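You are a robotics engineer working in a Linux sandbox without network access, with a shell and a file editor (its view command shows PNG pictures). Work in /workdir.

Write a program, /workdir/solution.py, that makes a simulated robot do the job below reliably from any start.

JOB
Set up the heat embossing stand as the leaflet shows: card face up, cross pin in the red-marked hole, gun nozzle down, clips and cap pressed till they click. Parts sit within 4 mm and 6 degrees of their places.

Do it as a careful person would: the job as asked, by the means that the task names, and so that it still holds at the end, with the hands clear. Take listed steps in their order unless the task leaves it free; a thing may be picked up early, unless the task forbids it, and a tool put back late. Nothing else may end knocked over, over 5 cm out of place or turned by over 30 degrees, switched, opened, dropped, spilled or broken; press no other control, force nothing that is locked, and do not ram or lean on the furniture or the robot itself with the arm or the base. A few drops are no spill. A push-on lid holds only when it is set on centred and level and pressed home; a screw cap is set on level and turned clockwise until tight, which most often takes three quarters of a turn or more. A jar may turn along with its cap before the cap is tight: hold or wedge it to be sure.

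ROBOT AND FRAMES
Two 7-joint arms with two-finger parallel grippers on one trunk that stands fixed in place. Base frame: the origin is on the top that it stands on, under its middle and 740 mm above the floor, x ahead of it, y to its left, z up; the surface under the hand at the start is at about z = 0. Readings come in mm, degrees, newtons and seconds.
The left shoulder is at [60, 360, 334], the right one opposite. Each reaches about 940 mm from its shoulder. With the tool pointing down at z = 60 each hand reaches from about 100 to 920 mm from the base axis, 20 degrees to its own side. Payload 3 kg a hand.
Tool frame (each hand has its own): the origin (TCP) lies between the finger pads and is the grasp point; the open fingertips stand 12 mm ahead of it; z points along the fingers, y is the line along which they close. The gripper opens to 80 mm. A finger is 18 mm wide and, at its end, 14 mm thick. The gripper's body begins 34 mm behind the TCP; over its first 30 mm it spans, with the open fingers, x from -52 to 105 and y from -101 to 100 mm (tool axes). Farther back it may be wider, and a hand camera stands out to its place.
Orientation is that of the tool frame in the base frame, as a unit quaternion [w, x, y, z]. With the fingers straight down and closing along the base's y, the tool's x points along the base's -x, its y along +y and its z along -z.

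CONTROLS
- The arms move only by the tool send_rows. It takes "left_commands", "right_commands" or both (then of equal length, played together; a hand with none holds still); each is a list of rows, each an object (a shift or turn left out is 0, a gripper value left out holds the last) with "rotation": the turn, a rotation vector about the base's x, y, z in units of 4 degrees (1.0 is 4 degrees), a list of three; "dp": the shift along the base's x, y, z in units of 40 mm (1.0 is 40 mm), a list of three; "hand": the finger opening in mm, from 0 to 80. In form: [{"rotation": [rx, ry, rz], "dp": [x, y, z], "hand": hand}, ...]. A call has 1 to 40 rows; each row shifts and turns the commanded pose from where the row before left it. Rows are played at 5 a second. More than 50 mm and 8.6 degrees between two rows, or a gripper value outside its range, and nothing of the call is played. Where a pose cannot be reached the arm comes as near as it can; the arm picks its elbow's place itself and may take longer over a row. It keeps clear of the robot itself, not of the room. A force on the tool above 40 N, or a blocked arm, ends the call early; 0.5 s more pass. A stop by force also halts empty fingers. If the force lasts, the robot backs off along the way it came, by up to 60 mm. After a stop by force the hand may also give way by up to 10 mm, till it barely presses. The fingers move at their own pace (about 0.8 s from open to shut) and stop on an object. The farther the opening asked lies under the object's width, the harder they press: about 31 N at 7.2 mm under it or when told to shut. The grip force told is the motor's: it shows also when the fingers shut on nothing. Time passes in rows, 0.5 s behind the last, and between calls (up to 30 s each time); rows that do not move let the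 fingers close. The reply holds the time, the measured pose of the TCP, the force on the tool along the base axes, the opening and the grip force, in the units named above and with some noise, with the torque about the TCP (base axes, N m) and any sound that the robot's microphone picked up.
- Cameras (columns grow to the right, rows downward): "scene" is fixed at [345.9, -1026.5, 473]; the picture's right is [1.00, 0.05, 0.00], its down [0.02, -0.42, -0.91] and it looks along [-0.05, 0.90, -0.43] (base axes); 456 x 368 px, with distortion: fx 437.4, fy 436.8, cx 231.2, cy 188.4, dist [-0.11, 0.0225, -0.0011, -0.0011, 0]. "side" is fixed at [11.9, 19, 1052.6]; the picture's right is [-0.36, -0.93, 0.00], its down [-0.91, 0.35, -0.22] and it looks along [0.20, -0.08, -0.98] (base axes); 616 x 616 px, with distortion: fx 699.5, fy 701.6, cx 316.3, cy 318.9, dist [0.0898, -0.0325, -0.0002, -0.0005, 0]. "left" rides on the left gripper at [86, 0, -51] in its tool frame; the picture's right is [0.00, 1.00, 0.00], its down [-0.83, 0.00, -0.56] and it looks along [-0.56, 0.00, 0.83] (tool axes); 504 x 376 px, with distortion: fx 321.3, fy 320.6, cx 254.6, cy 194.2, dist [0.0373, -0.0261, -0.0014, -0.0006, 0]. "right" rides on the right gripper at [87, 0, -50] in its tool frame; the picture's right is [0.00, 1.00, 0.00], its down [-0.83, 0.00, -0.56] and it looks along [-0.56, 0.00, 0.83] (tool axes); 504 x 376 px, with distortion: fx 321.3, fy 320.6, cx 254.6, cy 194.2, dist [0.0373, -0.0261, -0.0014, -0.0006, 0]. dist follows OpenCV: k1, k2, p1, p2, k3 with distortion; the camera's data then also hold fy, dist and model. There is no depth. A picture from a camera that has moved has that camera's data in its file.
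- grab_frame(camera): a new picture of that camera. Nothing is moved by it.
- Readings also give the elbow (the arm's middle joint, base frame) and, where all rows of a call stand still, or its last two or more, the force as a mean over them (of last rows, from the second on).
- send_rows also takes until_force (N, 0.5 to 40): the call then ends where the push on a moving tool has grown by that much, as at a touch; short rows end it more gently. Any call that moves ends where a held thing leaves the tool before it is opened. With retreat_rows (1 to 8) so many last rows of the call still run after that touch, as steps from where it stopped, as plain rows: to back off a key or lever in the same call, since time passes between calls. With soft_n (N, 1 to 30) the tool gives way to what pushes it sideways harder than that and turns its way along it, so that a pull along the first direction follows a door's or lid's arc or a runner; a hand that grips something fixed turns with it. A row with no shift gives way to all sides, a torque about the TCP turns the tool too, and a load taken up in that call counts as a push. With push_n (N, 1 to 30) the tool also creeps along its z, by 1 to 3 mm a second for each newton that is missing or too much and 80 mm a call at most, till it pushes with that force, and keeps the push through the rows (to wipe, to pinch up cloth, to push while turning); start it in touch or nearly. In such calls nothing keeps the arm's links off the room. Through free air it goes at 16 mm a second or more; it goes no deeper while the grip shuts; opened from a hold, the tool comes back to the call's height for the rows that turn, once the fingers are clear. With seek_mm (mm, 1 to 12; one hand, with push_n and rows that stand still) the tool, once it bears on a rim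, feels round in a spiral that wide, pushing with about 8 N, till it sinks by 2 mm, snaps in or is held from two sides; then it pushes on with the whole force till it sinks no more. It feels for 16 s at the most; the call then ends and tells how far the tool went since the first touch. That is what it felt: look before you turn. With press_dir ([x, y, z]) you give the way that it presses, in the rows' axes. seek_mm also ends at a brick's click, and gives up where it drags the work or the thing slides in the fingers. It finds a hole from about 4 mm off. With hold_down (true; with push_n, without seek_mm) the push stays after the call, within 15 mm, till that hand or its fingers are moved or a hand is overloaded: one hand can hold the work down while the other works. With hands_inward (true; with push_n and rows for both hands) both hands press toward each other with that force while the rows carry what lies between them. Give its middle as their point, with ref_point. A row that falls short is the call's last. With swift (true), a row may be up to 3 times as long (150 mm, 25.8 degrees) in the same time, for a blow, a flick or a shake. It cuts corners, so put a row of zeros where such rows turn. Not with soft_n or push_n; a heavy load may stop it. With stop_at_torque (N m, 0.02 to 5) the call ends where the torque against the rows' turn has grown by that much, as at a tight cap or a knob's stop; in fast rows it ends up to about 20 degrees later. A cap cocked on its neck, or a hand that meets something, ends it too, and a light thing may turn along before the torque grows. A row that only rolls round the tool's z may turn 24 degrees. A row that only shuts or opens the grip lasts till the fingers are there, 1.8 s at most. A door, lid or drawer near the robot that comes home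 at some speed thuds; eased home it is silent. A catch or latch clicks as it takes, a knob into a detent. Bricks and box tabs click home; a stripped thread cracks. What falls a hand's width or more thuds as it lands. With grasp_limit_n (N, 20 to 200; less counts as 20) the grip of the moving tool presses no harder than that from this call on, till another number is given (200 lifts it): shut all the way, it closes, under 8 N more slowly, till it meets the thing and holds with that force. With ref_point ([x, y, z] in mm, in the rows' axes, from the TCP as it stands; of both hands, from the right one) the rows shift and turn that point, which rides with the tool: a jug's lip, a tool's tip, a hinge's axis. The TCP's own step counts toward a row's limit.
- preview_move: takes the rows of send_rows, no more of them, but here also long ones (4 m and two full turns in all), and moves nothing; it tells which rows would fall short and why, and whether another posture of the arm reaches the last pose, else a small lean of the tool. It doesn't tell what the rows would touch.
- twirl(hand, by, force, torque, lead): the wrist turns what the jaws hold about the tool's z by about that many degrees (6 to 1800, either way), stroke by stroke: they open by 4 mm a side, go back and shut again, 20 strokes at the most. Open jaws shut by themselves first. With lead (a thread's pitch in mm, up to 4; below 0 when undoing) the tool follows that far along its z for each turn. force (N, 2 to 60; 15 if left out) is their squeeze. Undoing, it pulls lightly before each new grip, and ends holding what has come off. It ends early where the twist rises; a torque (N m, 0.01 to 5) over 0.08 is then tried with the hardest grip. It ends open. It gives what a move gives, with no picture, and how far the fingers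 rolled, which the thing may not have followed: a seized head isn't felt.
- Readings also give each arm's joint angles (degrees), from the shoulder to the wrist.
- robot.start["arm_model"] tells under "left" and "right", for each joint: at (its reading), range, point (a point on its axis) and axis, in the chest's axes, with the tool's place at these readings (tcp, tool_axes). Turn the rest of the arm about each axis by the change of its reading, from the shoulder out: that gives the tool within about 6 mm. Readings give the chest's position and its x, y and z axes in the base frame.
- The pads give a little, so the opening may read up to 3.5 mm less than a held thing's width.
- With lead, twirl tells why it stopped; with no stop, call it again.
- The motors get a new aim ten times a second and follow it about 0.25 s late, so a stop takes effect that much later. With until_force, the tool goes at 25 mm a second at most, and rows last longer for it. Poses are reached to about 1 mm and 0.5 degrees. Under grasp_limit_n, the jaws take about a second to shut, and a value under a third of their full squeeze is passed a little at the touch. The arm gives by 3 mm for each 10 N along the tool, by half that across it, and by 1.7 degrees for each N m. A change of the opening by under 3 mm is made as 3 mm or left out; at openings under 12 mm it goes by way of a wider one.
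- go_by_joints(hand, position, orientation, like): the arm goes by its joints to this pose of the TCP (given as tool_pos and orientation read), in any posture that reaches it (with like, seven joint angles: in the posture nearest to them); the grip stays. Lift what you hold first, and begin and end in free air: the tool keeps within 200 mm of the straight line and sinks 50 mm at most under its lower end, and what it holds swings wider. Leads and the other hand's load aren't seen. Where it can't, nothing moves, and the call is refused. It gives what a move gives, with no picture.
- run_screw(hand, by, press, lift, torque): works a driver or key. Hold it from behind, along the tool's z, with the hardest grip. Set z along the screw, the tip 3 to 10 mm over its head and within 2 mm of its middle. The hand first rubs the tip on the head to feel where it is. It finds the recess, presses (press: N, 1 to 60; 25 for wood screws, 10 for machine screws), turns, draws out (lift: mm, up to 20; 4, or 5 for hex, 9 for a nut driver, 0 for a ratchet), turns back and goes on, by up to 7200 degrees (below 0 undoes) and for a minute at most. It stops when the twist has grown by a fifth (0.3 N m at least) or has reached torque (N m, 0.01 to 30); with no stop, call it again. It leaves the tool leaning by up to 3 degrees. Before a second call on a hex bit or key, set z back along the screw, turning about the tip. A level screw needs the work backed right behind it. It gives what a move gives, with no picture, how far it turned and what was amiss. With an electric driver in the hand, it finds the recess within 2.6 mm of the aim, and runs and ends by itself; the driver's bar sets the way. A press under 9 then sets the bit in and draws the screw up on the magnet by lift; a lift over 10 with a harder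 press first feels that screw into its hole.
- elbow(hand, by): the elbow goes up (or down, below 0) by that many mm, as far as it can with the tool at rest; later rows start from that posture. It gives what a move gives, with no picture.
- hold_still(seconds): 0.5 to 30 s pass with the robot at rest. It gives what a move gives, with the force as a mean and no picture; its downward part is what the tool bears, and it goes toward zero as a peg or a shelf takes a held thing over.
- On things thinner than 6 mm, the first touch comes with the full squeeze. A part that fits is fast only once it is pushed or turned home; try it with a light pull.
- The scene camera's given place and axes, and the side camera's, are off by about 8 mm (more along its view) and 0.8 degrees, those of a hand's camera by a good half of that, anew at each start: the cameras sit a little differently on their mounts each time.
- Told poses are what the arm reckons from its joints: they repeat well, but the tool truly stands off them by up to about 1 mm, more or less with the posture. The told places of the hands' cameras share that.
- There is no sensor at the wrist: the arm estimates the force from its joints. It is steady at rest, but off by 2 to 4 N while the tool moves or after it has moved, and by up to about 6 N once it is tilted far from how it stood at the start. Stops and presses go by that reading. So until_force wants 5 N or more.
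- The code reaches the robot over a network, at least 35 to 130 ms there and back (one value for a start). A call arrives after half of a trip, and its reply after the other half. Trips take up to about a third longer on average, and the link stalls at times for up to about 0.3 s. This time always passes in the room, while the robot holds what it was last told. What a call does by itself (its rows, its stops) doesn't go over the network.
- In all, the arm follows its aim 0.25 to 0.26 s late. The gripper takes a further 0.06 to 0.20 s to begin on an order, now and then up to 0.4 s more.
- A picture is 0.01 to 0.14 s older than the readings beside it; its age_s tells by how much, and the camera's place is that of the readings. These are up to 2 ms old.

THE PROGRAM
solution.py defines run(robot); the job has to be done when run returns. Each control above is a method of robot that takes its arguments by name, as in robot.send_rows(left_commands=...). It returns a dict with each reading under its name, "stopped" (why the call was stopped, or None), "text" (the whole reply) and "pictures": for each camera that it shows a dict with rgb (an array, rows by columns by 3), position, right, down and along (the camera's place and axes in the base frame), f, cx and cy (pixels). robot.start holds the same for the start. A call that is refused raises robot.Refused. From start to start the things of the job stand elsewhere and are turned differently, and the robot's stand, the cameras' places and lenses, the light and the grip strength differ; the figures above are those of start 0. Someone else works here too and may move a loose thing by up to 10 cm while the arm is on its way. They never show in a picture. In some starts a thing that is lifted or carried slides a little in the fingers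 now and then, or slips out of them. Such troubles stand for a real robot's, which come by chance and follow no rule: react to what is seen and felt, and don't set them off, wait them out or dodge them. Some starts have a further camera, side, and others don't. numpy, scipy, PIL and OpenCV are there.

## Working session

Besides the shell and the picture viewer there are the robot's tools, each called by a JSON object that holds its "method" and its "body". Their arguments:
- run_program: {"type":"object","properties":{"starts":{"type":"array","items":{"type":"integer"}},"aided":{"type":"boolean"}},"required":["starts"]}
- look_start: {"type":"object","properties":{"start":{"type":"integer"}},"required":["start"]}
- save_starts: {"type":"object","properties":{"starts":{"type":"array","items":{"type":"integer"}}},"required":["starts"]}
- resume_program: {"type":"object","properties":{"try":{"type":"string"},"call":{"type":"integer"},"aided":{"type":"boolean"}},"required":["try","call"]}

Start 0 reads:
t: 0.0
left_tool_pos: [485.3, 4.2, 337.4]
left_orientation: [0.001, -0.001, 1.0, 0.0]
left_contact_force: [0.0, 0.0, 0.0]
left_wrist_torque: [0.0, 0.0, 0.0]
left_finger_gap: 80.1
left_finger_force: 0.1
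left_joint angles: [35.7, 0.9, 4.2, 116.6, -0.1, 62.4, 40.1]
left_elbow: [126.9, 304.0, 649.0]
right_tool_pos: [458.0, -322.0, 314.0]
right_orientation: [0.0, 0.0, 1.0, 0.0]
right_contact_force: [0.0, 0.0, 0.0]
right_wrist_torque: [0.0, 0.0, 0.0]
right_finger_gap: 80.1
right_finger_force: 0.0
right_joint angles: [2.5, -24.8, 2.8, 146.9, 1.4, 57.8, 4.3]
right_elbow: [1.9, -359.1, 655.0]
chest position: [-0.1, -0.0, 334.0]
chest axes: [[1.0, 0.0004, 0.0], [-0.0004, 1.0, 0.0], [0.0, 0.0, 1.0]]
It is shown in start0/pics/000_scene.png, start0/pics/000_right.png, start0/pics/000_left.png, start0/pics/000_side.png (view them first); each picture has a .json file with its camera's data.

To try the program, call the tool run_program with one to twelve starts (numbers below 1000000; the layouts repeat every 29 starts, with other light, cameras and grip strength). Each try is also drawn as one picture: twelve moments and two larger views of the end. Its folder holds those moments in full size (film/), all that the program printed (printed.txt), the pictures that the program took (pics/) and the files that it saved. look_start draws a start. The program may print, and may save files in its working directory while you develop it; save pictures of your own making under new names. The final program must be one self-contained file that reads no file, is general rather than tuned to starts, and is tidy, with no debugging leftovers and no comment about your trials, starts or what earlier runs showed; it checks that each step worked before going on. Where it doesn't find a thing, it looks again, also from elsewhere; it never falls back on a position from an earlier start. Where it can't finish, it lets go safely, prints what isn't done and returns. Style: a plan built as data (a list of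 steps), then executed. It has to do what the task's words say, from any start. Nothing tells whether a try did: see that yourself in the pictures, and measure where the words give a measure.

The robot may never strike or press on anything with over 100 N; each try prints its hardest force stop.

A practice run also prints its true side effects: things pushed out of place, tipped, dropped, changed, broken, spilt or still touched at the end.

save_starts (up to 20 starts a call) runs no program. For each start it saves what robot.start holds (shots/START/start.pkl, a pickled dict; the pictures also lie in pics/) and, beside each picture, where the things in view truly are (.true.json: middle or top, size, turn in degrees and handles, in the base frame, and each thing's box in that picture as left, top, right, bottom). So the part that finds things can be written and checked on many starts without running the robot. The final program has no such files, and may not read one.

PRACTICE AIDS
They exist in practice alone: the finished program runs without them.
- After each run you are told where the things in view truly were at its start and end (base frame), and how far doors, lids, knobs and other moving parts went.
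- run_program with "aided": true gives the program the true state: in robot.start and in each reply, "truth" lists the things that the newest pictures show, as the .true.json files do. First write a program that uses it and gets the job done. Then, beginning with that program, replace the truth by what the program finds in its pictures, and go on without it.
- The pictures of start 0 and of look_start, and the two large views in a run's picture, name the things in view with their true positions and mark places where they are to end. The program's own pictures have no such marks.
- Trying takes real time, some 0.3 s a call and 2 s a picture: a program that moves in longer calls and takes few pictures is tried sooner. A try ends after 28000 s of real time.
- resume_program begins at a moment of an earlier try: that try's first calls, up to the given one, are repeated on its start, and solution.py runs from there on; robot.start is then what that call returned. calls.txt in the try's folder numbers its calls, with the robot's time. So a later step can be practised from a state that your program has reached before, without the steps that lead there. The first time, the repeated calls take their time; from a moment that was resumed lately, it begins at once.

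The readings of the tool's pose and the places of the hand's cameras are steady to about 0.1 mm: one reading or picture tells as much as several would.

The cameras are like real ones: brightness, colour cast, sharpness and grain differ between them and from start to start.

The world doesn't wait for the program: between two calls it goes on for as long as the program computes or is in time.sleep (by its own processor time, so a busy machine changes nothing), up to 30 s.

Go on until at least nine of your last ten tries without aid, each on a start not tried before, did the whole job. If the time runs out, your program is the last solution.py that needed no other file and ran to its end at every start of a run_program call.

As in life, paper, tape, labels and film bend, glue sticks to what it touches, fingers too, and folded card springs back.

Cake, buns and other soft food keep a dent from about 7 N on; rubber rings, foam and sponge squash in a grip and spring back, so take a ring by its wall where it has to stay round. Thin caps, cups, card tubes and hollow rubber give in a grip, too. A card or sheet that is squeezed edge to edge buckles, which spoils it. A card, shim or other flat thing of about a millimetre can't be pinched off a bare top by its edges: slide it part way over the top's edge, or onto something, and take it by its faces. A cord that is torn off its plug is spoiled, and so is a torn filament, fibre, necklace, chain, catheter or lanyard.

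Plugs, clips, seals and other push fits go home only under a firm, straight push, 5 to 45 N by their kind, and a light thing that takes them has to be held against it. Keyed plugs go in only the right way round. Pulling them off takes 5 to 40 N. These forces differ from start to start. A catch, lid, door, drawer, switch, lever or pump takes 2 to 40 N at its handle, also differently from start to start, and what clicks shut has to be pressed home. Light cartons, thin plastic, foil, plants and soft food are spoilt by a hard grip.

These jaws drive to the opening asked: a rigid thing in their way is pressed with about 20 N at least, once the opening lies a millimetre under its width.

```bash
cd /workdir; ls -laR . | head -60; cat start0/pics/*.json | head -150; nproc; free -g; python3 -V
```

```text
.:
total 16
drwxr-xr-x  4 agent agent 4096 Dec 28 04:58 .
drwxr-xr-x 22 root  root  4096 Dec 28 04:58 ..
drwxr-xr-x  2 agent agent 4096 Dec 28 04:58 pics
drwxr-xr-x  3 agent agent 4096 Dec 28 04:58 start0

./pics:
total 8
drwxr-xr-x 2 agent agent 4096 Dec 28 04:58 .
drwxr-xr-x 4 agent agent 4096 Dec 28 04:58 ..

./start0:
total 12
drwxr-xr-x 3 agent agent 4096 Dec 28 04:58 .
drwxr-xr-x 4 agent agent 4096 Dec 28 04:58 ..
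drwxr-xr-x 2 agent agent 4096 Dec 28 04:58 pics

./start0/pics:
total 1264
drwxr-xr-x 2 agent agent   4096 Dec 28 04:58 .
drwxr-xr-x 3 agent agent   4096 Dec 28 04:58 ..
-rw-r--r-- 1 agent agent    272 Jan  1  1970 000_left.json
-rw-r--r-- 1 agent agent 244376 Jan  1  1970 000_left.png
-rw-r--r-- 1 agent agent    275 Jan  1  1970 000_right.json
-rw-r--r-- 1 agent agent 272676 Jan  1  1970 000_right.png
-rw-r--r-- 1 agent agent    274 Jan  1  1970 000_scene.json
-rw-r--r-- 1 agent agent 232654 Jan  1  1970 000_scene.png
-rw-r--r-- 1 agent agent    275 Jan  1  1970 000_side.json
-rw-r--r-- 1 agent agent 514107 Jan  1  1970 000_side.png
{"position": [399.7, 3.2, 387.7], "right": [-0.0011, 1.0, -0.0012], "down": [0.8256, 0.0016, 0.5642], "along": [0.5642, -0.0004, -0.8256], "f": 321.3, "cx": 254.6, "cy": 194.2, "fy": 320.6, "dist": [0.0373, -0.0261, -0.0014, -0.0006, 0], "model": "radial", "age_s": 0.038}{"position": [371.0, -322.2, 362.9], "right": [-0.0009, 1.0, -0.0007], "down": [0.8264, 0.0011, 0.5632], "along": [0.5632, -0.0001, -0.8264], "f": 321.3, "cx": 254.6, "cy": 194.2, "fy": 320.6, "dist": [0.0373, -0.0261, -0.0014, -0.0006, 0], "model": "radial", "age_s": 0.043}{"position": [345.9, -1026.5, 473.0], "right": [0.9986, 0.0534, 0.0], "down": [0.0227, -0.4245, -0.9052], "along": [-0.0483, 0.9039, -0.4251], "f": 437.4, "cx": 231.2, "cy": 188.4, "fy": 436.8, "dist": [-0.11, 0.0225, -0.0011, -0.0011, 0], "model": "radial", "age_s": 0.048}{"position": [11.9, 19.0, 1052.6], "right": [-0.3602, -0.9329, 0.0], "down": [-0.9109, 0.3517, -0.2157], "along": [0.2012, -0.0777, -0.9765], "f": 699.5, "cx": 316.3, "cy": 318.9, "fy": 701.6, "dist": [0.0898, -0.0325, -0.0002, -0.0005, 0], "model": "radial", "age_s": 0.025}2
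               total        used        free      shared  buff/cache   available
Mem:               3           0           3           0           0           3
Swap:              0           0           0
Python 3.13.15
```

View /workdir/start0/pics/000_scene.png

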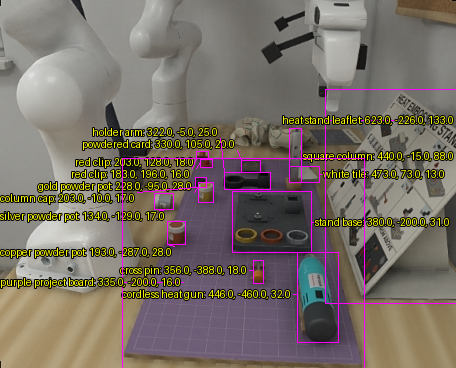

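View /workdir/start0/pics/000_right.png

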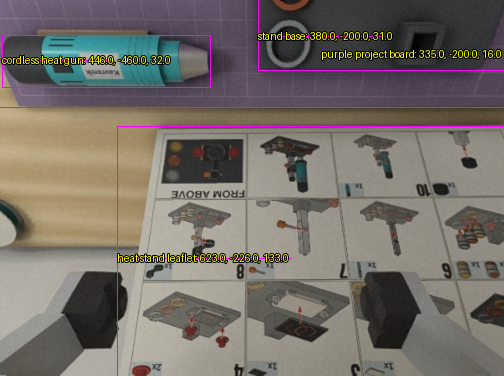

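View /workdir/start0/pics/000_left.png

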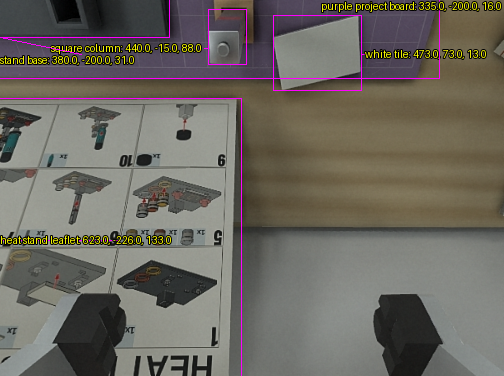

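View /workdir/start0/pics/000_side.png

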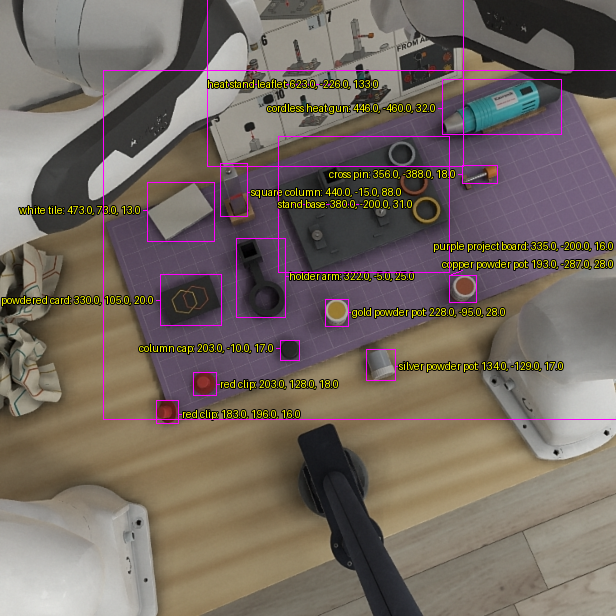

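{"method": "save_starts", "body": {"starts": [0,1,2,3,4,5,6,7,8,9,10,11,12,13,14,15,16,17,18,19]}}

```text
shots/0: start.pkl, pics/000_scene.true.json, pics/000_right.true.json, pics/000_left.true.json, pics/000_side.true.json
shots/1: start.pkl, pics/000_scene.true.json, pics/000_right.true.json, pics/000_left.true.json, pics/000_side.true.json
shots/2: start.pkl, pics/000_scene.true.json, pics/000_right.true.json, pics/000_left.true.json, pics/000_side.true.json
shots/3: start.pkl, pics/000_scene.true.json, pics/000_right.true.json, pics/000_left.true.json, pics/000_side.true.json
shots/4: start.pkl, pics/000_scene.true.json, pics/000_right.true.json, pics/000_left.true.json, pics/000_side.true.json
shots/5: start.pkl, pics/000_scene.true.json, pics/000_right.true.json, pics/000_left.true.json, pics/000_side.true.json
shots/6: start.pkl, pics/000_scene.true.json, pics/000_right.true.json, pics/000_left.true.json, pics/000_side.true.json
shots/7: start.pkl, pics/000_scene.true.json, pics/000_right.true.json, pics/000_left.true.json, pics/000_side.true.json
shots/8: start.pkl, pics/000_scene.true.json, pics/000_right.true.json, pics/000_left.true.json, pics/000_side.true.json
shots/9: start.pkl, pics/000_scene.true.json, pics/000_right.true.json, pics/000_left.true.json, pics/000_side.true.json
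shots/10: start.pkl, pics/000_scene.true.json, pics/000_right.true.json, pics/000_left.true.json, pics/000_side.true.json
shots/11: start.pkl, pics/000_scene.true.json, pics/000_right.true.json, pics/000_left.true.json, pics/000_side.true.json
shots/12: start.pkl, pics/000_scene.true.json, pics/000_right.true.json, pics/000_left.true.json, pics/000_side.true.json
shots/13: start.pkl, pics/000_scene.true.json, pics/000_right.true.json, pics/000_left.true.json, pics/000_side.true.json
shots/14: start.pkl, pics/000_scene.true.json, pics/000_right.true.json, pics/000_left.true.json, pics/000_side.true.json
shots/15: start.pkl, pics/000_scene.true.json, pics/000_right.true.json, pics/000_left.true.json, pics/000_side.true.json
shots/16: start.pkl, pics/000_scene.true.json, pics/000_right.true.json, pics/000_left.true.json, pics/000_side.true.json
shots/17: start.pkl, pics/000_scene.true.json, pics/000_right.true.json, pics/000_left.true.json, pics/000_side.true.json
shots/18: start.pkl, pics/000_scene.true.json, pics/000_right.true.json, pics/000_left.true.json, pics/000_side.true.json
shots/19: start.pkl, pics/000_scene.true.json, pics/000_right.true.json, pics/000_left.true.json, pics/000_side.true.json
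```

{"method": "look_start", "body": {"start": 1}}

```text
t: 0.0
left_tool_pos: [524.5, 196.0, 260.1]
left_orientation: [0.0, 0.0, 1.0, 0.0]
left_contact_force: [0.0, 0.0, 0.0]
left_wrist_torque: [0.0, 0.0, 0.0]
left_finger_gap: 79.9
left_finger_force: 0.1
left_joint angles: [3.6, -4.2, 15.8, 134.8, 1.5, 49.2, 18.4]
left_elbow: [114.1, 334.0, 655.2]
right_tool_pos: [627.7, -295.1, 350.7]
right_orientation: [0.0, -0.001, 1.0, 0.0]
right_contact_force: [0.0, 0.0, 0.0]
right_wrist_torque: [0.0, 0.0, 0.0]
right_finger_gap: 79.9
right_finger_force: 0.1
right_joint angles: [4.7, 3.3, 1.8, 111.7, -0.1, 65.1, 6.5]
right_elbow: [160.1, -349.0, 645.0]
chest position: [0.0, -0.0, 333.9]
chest axes: [[1.0, 0.0004, 0.0], [-0.0004, 1.0, 0.0], [0.0, 0.0, 1.0]]
pictures: runs/002_start1/pics/000_scene.png, runs/002_start1/pics/000_right.png, runs/002_start1/pics/000_left.png, runs/002_start1/pics/000_side.png
```

```bash
cd /workdir; ls -R shots/0 runs; cat shots/0/pics/000_side.true.json; echo; python3 -c "
import pickle
s=pickle.load(open('shots/0/start.pkl','rb'))
for k,v in s.items():
    if k=='pictures':
        for c,p in v.items(): print(c,{a:(b if a!='rgb' else b.shape) for a,b in p.items()})
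    else: print(k,v)
"; pip list 2>/dev/null
```

```text
runs:
002_start1

runs/002_start1:
pics

runs/002_start1/pics:
000_left.json
000_left.png
000_right.json
000_right.png
000_scene.json
000_scene.png
000_side.json
000_side.png

shots/0:
pics
start.pkl

shots/0/pics:
000_left.json
000_left.png
000_left.true.json
000_right.json
000_right.png
000_right.true.json
000_scene.json
000_scene.png
000_scene.true.json
000_side.json
000_side.png
000_side.true.json
{"time_s": 0.0, "things": [{"name": "gold powder pot", "centre": [228.0, -95.0, 28.0], "size": [34.0, 34.0, 38.0], "yaw": -109.0, "tilt": 0, "foot_top_z": [9.0, 47.0], "box": [325, 299, 348, 326]}, {"name": "copper powder pot", "centre": [193.0, -287.0, 28.0], "size": [34.0, 34.0, 38.0], "yaw": -112.0, "tilt": 0, "foot_top_z": [9.0, 47.0], "box": [449, 275, 476, 302]}, {"name": "silver powder pot", "centre": [134.0, -129.0, 17.0], "size": [34.0, 34.0, 38.0], "yaw": -92.0, "tilt": 88, "foot_top_z": [-4.0, 37.0], "box": [366, 349, 395, 380]}, {"name": "white tile", "centre": [473.0, 73.0, 13.0], "size": [88.0, 56.0, 8.0], "yaw": 103.0, "tilt": 0, "foot_top_z": [9.0, 17.0], "box": [147, 182, 214, 241]}, {"name": "powdered card", "centre": [330.0, 105.0, 20.0], "size": [80.0, 54.0, 3.0], "yaw": -90.0, "tilt": 0, "foot_top_z": [18.0, 21.0], "box": [160, 274, 221, 325]}, {"name": "square column", "centre": [440.0, -15.0, 88.0], "size": [20.0, 20.0, 158.0], "yaw": -90.0, "tilt": 0, "foot_top_z": [9.0, 167.0], "box": [220, 163, 247, 216]}, {"name": "cross pin", "centre": [356.0, -388.0, 18.0], "size": [18.0, 18.0, 56.0], "yaw": 152.0, "tilt": 91, "foot_top_z": [8.0, 28.0], "box": [462, 165, 497, 183]}, {"name": "holder arm", "centre": [322.0, -5.0, 25.0], "size": [54.0, 118.0, 32.0], "yaw": -90.0, "tilt": 0, "foot_top_z": [9.0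, 41.0], "box": [236, 238, 285, 317]}, {"name": "cordless heat gun", "centre": [446.0, -460.0, 32.0], "size": [46.0, 46.0, 190.0], "yaw": -180.0, "tilt": 90, "foot_top_z": [9.0, 56.0], "box": [442, 79, 561, 134]}, {"name": "red clip", "centre": [203.0, 128.0, 18.0], "size": [34.0, 34.0, 18.0], "yaw": 111.0, "tilt": 0, "foot_top_z": [9.0, 27.0], "box": [193, 372, 216, 395]}, {"name": "red clip", "centre": [183.0, 196.0, 16.0], "size": [34.0, 34.0, 18.0], "yaw": 162.0, "tilt": 32, "foot_top_z": [-3.0, 35.0], "box": [156, 400, 178, 423]}, {"name": "column cap", "centre": [203.0, -10.0, 17.0], "size": [28.0, 28.0, 16.0], "yaw": 178.0, "tilt": 0, "foot_top_z": [9.0, 25.0], "box": [280, 340, 299, 360]}, {"name": "heat stand leaflet", "centre": [623.0, -226.0, 133.0], "size": [420.0, 193.0, 265.0], "yaw": -89.0, "tilt": 0, "foot_top_z": [0.0, 265.0], "box": [207, -3, 463, 166]}, {"name": "stand base", "centre": [380.0, -200.0, 31.0], "size": [230.0, 150.0, 44.0], "yaw": -90.0, "tilt": 0, "foot_top_z": [9.0, 53.0], "box": [278, 136, 449, 272]}, {"name": "purple project board", "centre": [335.0, -200.0, 16.0], "size": [780.0, 330.0, 31.0], "yaw": -90.0, "tilt": 0, "foot_top_z": [0.0, 31.0], "box": [103, 70, 639, 419]}]}
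stopped None
text t: 0.0
left_tool_pos: [485.3, 4.2, 337.4]
left_orientation: [0.001, -0.001, 1.0, 0.0]
left_contact_force: [0.0, 0.0, 0.0]
left_wrist_torque: [0.0, 0.0, 0.0]
left_finger_gap: 80.1
left_finger_force: 0.1
left_joint angles: [35.7, 0.9, 4.2, 116.6, -0.1, 62.4, 40.1]
left_elbow: [126.9, 304.0, 649.0]
right_tool_pos: [458.0, -322.0, 314.0]
right_orientation: [0.0, 0.0, 1.0, 0.0]
right_contact_force: [0.0, 0.0, 0.0]
right_wrist_torque: [0.0, 0.0, 0.0]
right_finger_gap: 80.1
right_finger_force: 0.0
right_joint angles: [2.5, -24.8, 2.8, 146.9, 1.4, 57.8, 4.3]
right_elbow: [1.9, -359.1, 655.0]
chest position: [-0.1, -0.0, 334.0]
chest axes: [[1.0, 0.0004, 0.0], [-0.0004, 1.0, 0.0], [0.0, 0.0, 1.0]]
t 0.0
left_tool_pos [485.3, 4.2, 337.4]
left_orientation [0.001, -0.001, 1.0, 0.0]
left_contact_force [0.0, 0.0, 0.0]
left_wrist_torque [0.0, 0.0, 0.0]
left_finger_gap 80.1
left_finger_force 0.1
left_joint angles [35.7, 0.9, 4.2, 116.6, -0.1, 62.4, 40.1]
left_elbow [126.9, 304.0, 649.0]
right_tool_pos [458.0, -322.0, 314.0]
right_orientation [0.0, 0.0, 1.0, 0.0]
right_contact_force [0.0, 0.0, 0.0]
right_wrist_torque [0.0, 0.0, 0.0]
right_finger_gap 80.1
right_finger_force 0.0
right_joint angles [2.5, -24.8, 2.8, 146.9, 1.4, 57.8, 4.3]
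right_elbow [1.9, -359.1, 655.0]
chest position [-0.1, -0.0, 334.0]
chest axes [[1.0, 0.0004, 0.0], [-0.0004, 1.0, 0.0], [0.0, 0.0, 1.0]]
scene {'position': array([  345.9, -1026.5,   473. ]), 'right': array([0.9986, 0.0534, 0.    ]), 'down': array([ 0.0227, -0.4245, -0.9052]), 'along': array([-0.0483,  0.9039, -0.4251]), 'f': 437.4, 'cx': 231.2, 'cy': 188.4, 'fy': 436.8, 'dist': array([-0.11  ,  0.0225, -0.0011, -0.0011,  0.    ]), 'model': 'radial', 'age_s': 0.048, 'rgb': (368, 456, 3)}
right {'position': array([ 371. , -322.2,  362.9]), 'right': array([-9.e-04,  1.e+00, -7.e-04]), 'down': array([0.8264, 0.0011, 0.5632]), 'along': array([ 5.632e-01, -1.000e-04, -8.264e-01]), 'f': 321.3, 'cx': 254.6, 'cy': 194.2, 'fy': 320.6, 'dist': array([ 0.0373, -0.0261, -0.0014, -0.0006,  0.    ]), 'model': 'radial', 'age_s': 0.043, 'rgb': (376, 504, 3)}
left {'position': array([399.7,   3.2, 387.7]), 'right': array([-0.0011,  1.    , -0.0012]), 'down': array([0.8256, 0.0016, 0.5642]), 'along': array([ 5.642e-01, -4.000e-04, -8.256e-01]), 'f': 321.3, 'cx': 254.6, 'cy': 194.2, 'fy': 320.6, 'dist': array([ 0.0373, -0.0261, -0.0014, -0.0006,  0.    ]), 'model': 'radial', 'age_s': 0.038, 'rgb': (376, 504, 3)}
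side {'position': array([  11.9,   19. , 1052.6]), 'right': array([-0.3602, -0.9329,  0.    ]), 'down': array([-0.9109,  0.3517, -0.2157]), 'along': array([ 0.2012, -0.0777, -0.9765]), 'f': 699.5, 'cx': 316.3, 'cy': 318.9, 'fy': 701.6, 'dist': array([ 0.0898, -0.0325, -0.0002, -0.0005,  0.    ]), 'model': 'radial', 'age_s': 0.025, 'rgb': (616, 616, 3)}
arm_model {'left': {'at': [35.73, 0.93, 4.23, 116.6, -0.13, 62.39, 40.06], 'range': [[-164.0, 164.0], [-99.0, 99.0], [-164.0, 164.0], [6.0, 174.0], [-164.0, 164.0], [-33.0, 179.0], [-209.0, 119.0]], 'point': [[60.0, 360.0, 0.0], [60.0, 360.0, 0.0], [64.2, 357.0, 316.0], [127.4, 304.0, 314.7], [417.5, 60.7, 210.3], [417.5, 60.7, 210.3], [485.1, 4.1, 103.5]], 'axis': [[0.0, 0.0, -1.0], [0.584, 0.8117, 0.0], [-0.0132, 0.0095, -0.9999], [0.6423, 0.7664, -0.0012], [-0.6793, 0.57, 0.4622], [0.6431, 0.7658, 0.0008], [-0.0016, 0.0003, 1.0]], 'slides': [False, False, False, False, False, False, False], 'tcp': [485.3, 4.0, 3.5], 'tool_axes': [[-1.0, -0.0006, -0.0016], [-0.0006, 1.0, -0.0003], [0.0016, -0.0003, -1.0]]}, 'right': {'at': [2.51, -24.78, 2.78, 146.89, 1.39, 57.85, 4.28], 'range': [[-164.0, 164.0], [-99.0, 99.0], [-164.0, 164.0], [6.0, 174.0], [-164.0, 164.0], [-33.0, 179.0], [-209.0, 119.0]], 'point': [[60.0, -360.0, 0.0], [60.0, -360.0, 0.0], [-72.3, -365.8, 286.9], [2.3, -358.5, 321.5], [370.1, -328.9, 187.1], [370.1, -328.9, 187.1], [457.9, -322.2, 80.1]], 'axis': [[0.0, 0.0, 1.0], [-0.0437, 0.999, 0.0], [-0.4187, -0.0183, 0.908], [-0.0877, 0.9959, -0.0204], [0.8444, 0.0635, -0.5319], [-0.0749, 0.9972, 0.0002], [0.0003, 0.0002, -1.0]], 'slides': [False, False, False, False, False, False, False], 'tcp': [457.9, -322.2, -19.9], 'tool_axes': [[-1.0, -0.0003, -0.0003], [-0.0003, 1.0, 0.0002], [0.0003, 0.0002, -1.0]]}}
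```

View /workdir/runs/002_start1/pics/000_side.png

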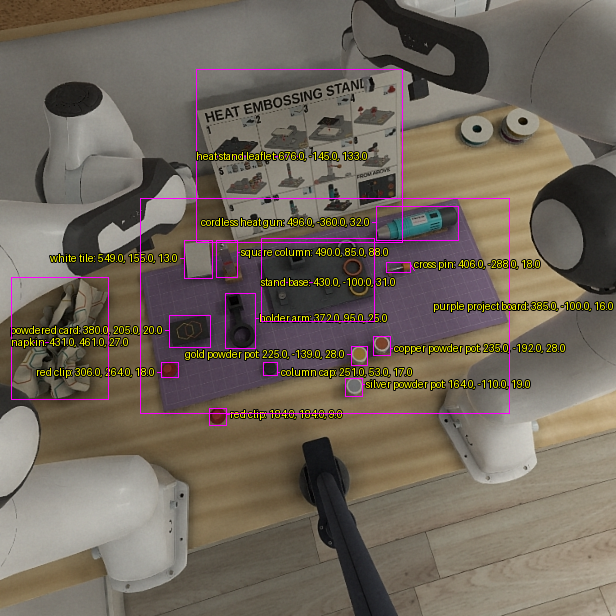

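View /workdir/runs/002_start1/pics/000_scene.png

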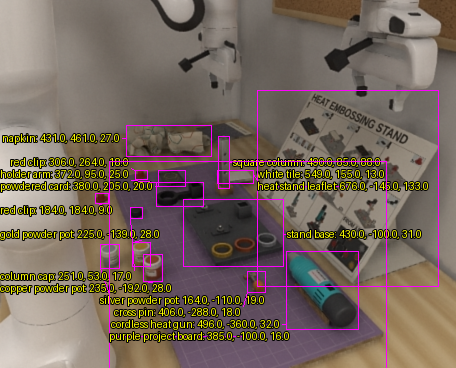

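{"method": "save_starts", "body": {"starts": [20,21,22,23,24,25,26,27,28,29,30,31,32,33,34,35,36,37,38,39]}}

```text
shots/20: start.pkl, pics/000_scene.true.json, pics/000_right.true.json, pics/000_left.true.json, pics/000_side.true.json
shots/21: start.pkl, pics/000_scene.true.json, pics/000_right.true.json, pics/000_left.true.json, pics/000_side.true.json
shots/22: start.pkl, pics/000_scene.true.json, pics/000_right.true.json, pics/000_left.true.json, pics/000_side.true.json
shots/23: start.pkl, pics/000_scene.true.json, pics/000_right.true.json, pics/000_left.true.json, pics/000_side.true.json
shots/24: start.pkl, pics/000_scene.true.json, pics/000_right.true.json, pics/000_left.true.json, pics/000_side.true.json
shots/25: start.pkl, pics/000_scene.true.json, pics/000_right.true.json, pics/000_left.true.json, pics/000_side.true.json
shots/26: start.pkl, pics/000_scene.true.json, pics/000_right.true.json, pics/000_left.true.json, pics/000_side.true.json
shots/27: start.pkl, pics/000_scene.true.json, pics/000_right.true.json, pics/000_left.true.json, pics/000_side.true.json
shots/28: start.pkl, pics/000_scene.true.json, pics/000_right.true.json, pics/000_left.true.json, pics/000_side.true.json
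shots/29: start.pkl, pics/000_scene.true.json, pics/000_right.true.json, pics/000_left.true.json, pics/000_side.true.json
shots/30: start.pkl, pics/000_scene.true.json, pics/000_right.true.json, pics/000_left.true.json, pics/000_side.true.json
shots/31: start.pkl, pics/000_scene.true.json, pics/000_right.true.json, pics/000_left.true.json, pics/000_side.true.json
shots/32: start.pkl, pics/000_scene.true.json, pics/000_right.true.json, pics/000_left.true.json, pics/000_side.true.json
shots/33: start.pkl, pics/000_scene.true.json, pics/000_right.true.json, pics/000_left.true.json, pics/000_side.true.json
shots/34: start.pkl, pics/000_scene.true.json, pics/000_right.true.json, pics/000_left.true.json, pics/000_side.true.json
shots/35: start.pkl, pics/000_scene.true.json, pics/000_right.true.json, pics/000_left.true.json, pics/000_side.true.json
shots/36: start.pkl, pics/000_scene.true.json, pics/000_right.true.json, pics/000_left.true.json, pics/000_side.true.json
shots/37: start.pkl, pics/000_scene.true.json, pics/000_right.true.json, pics/000_left.true.json, pics/000_side.true.json
shots/38: start.pkl, pics/000_scene.true.json, pics/000_right.true.json, pics/000_left.true.json, pics/000_side.true.json
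shots/39: start.pkl, pics/000_scene.true.json, pics/000_right.true.json, pics/000_left.true.json, pics/000_side.true.json
```

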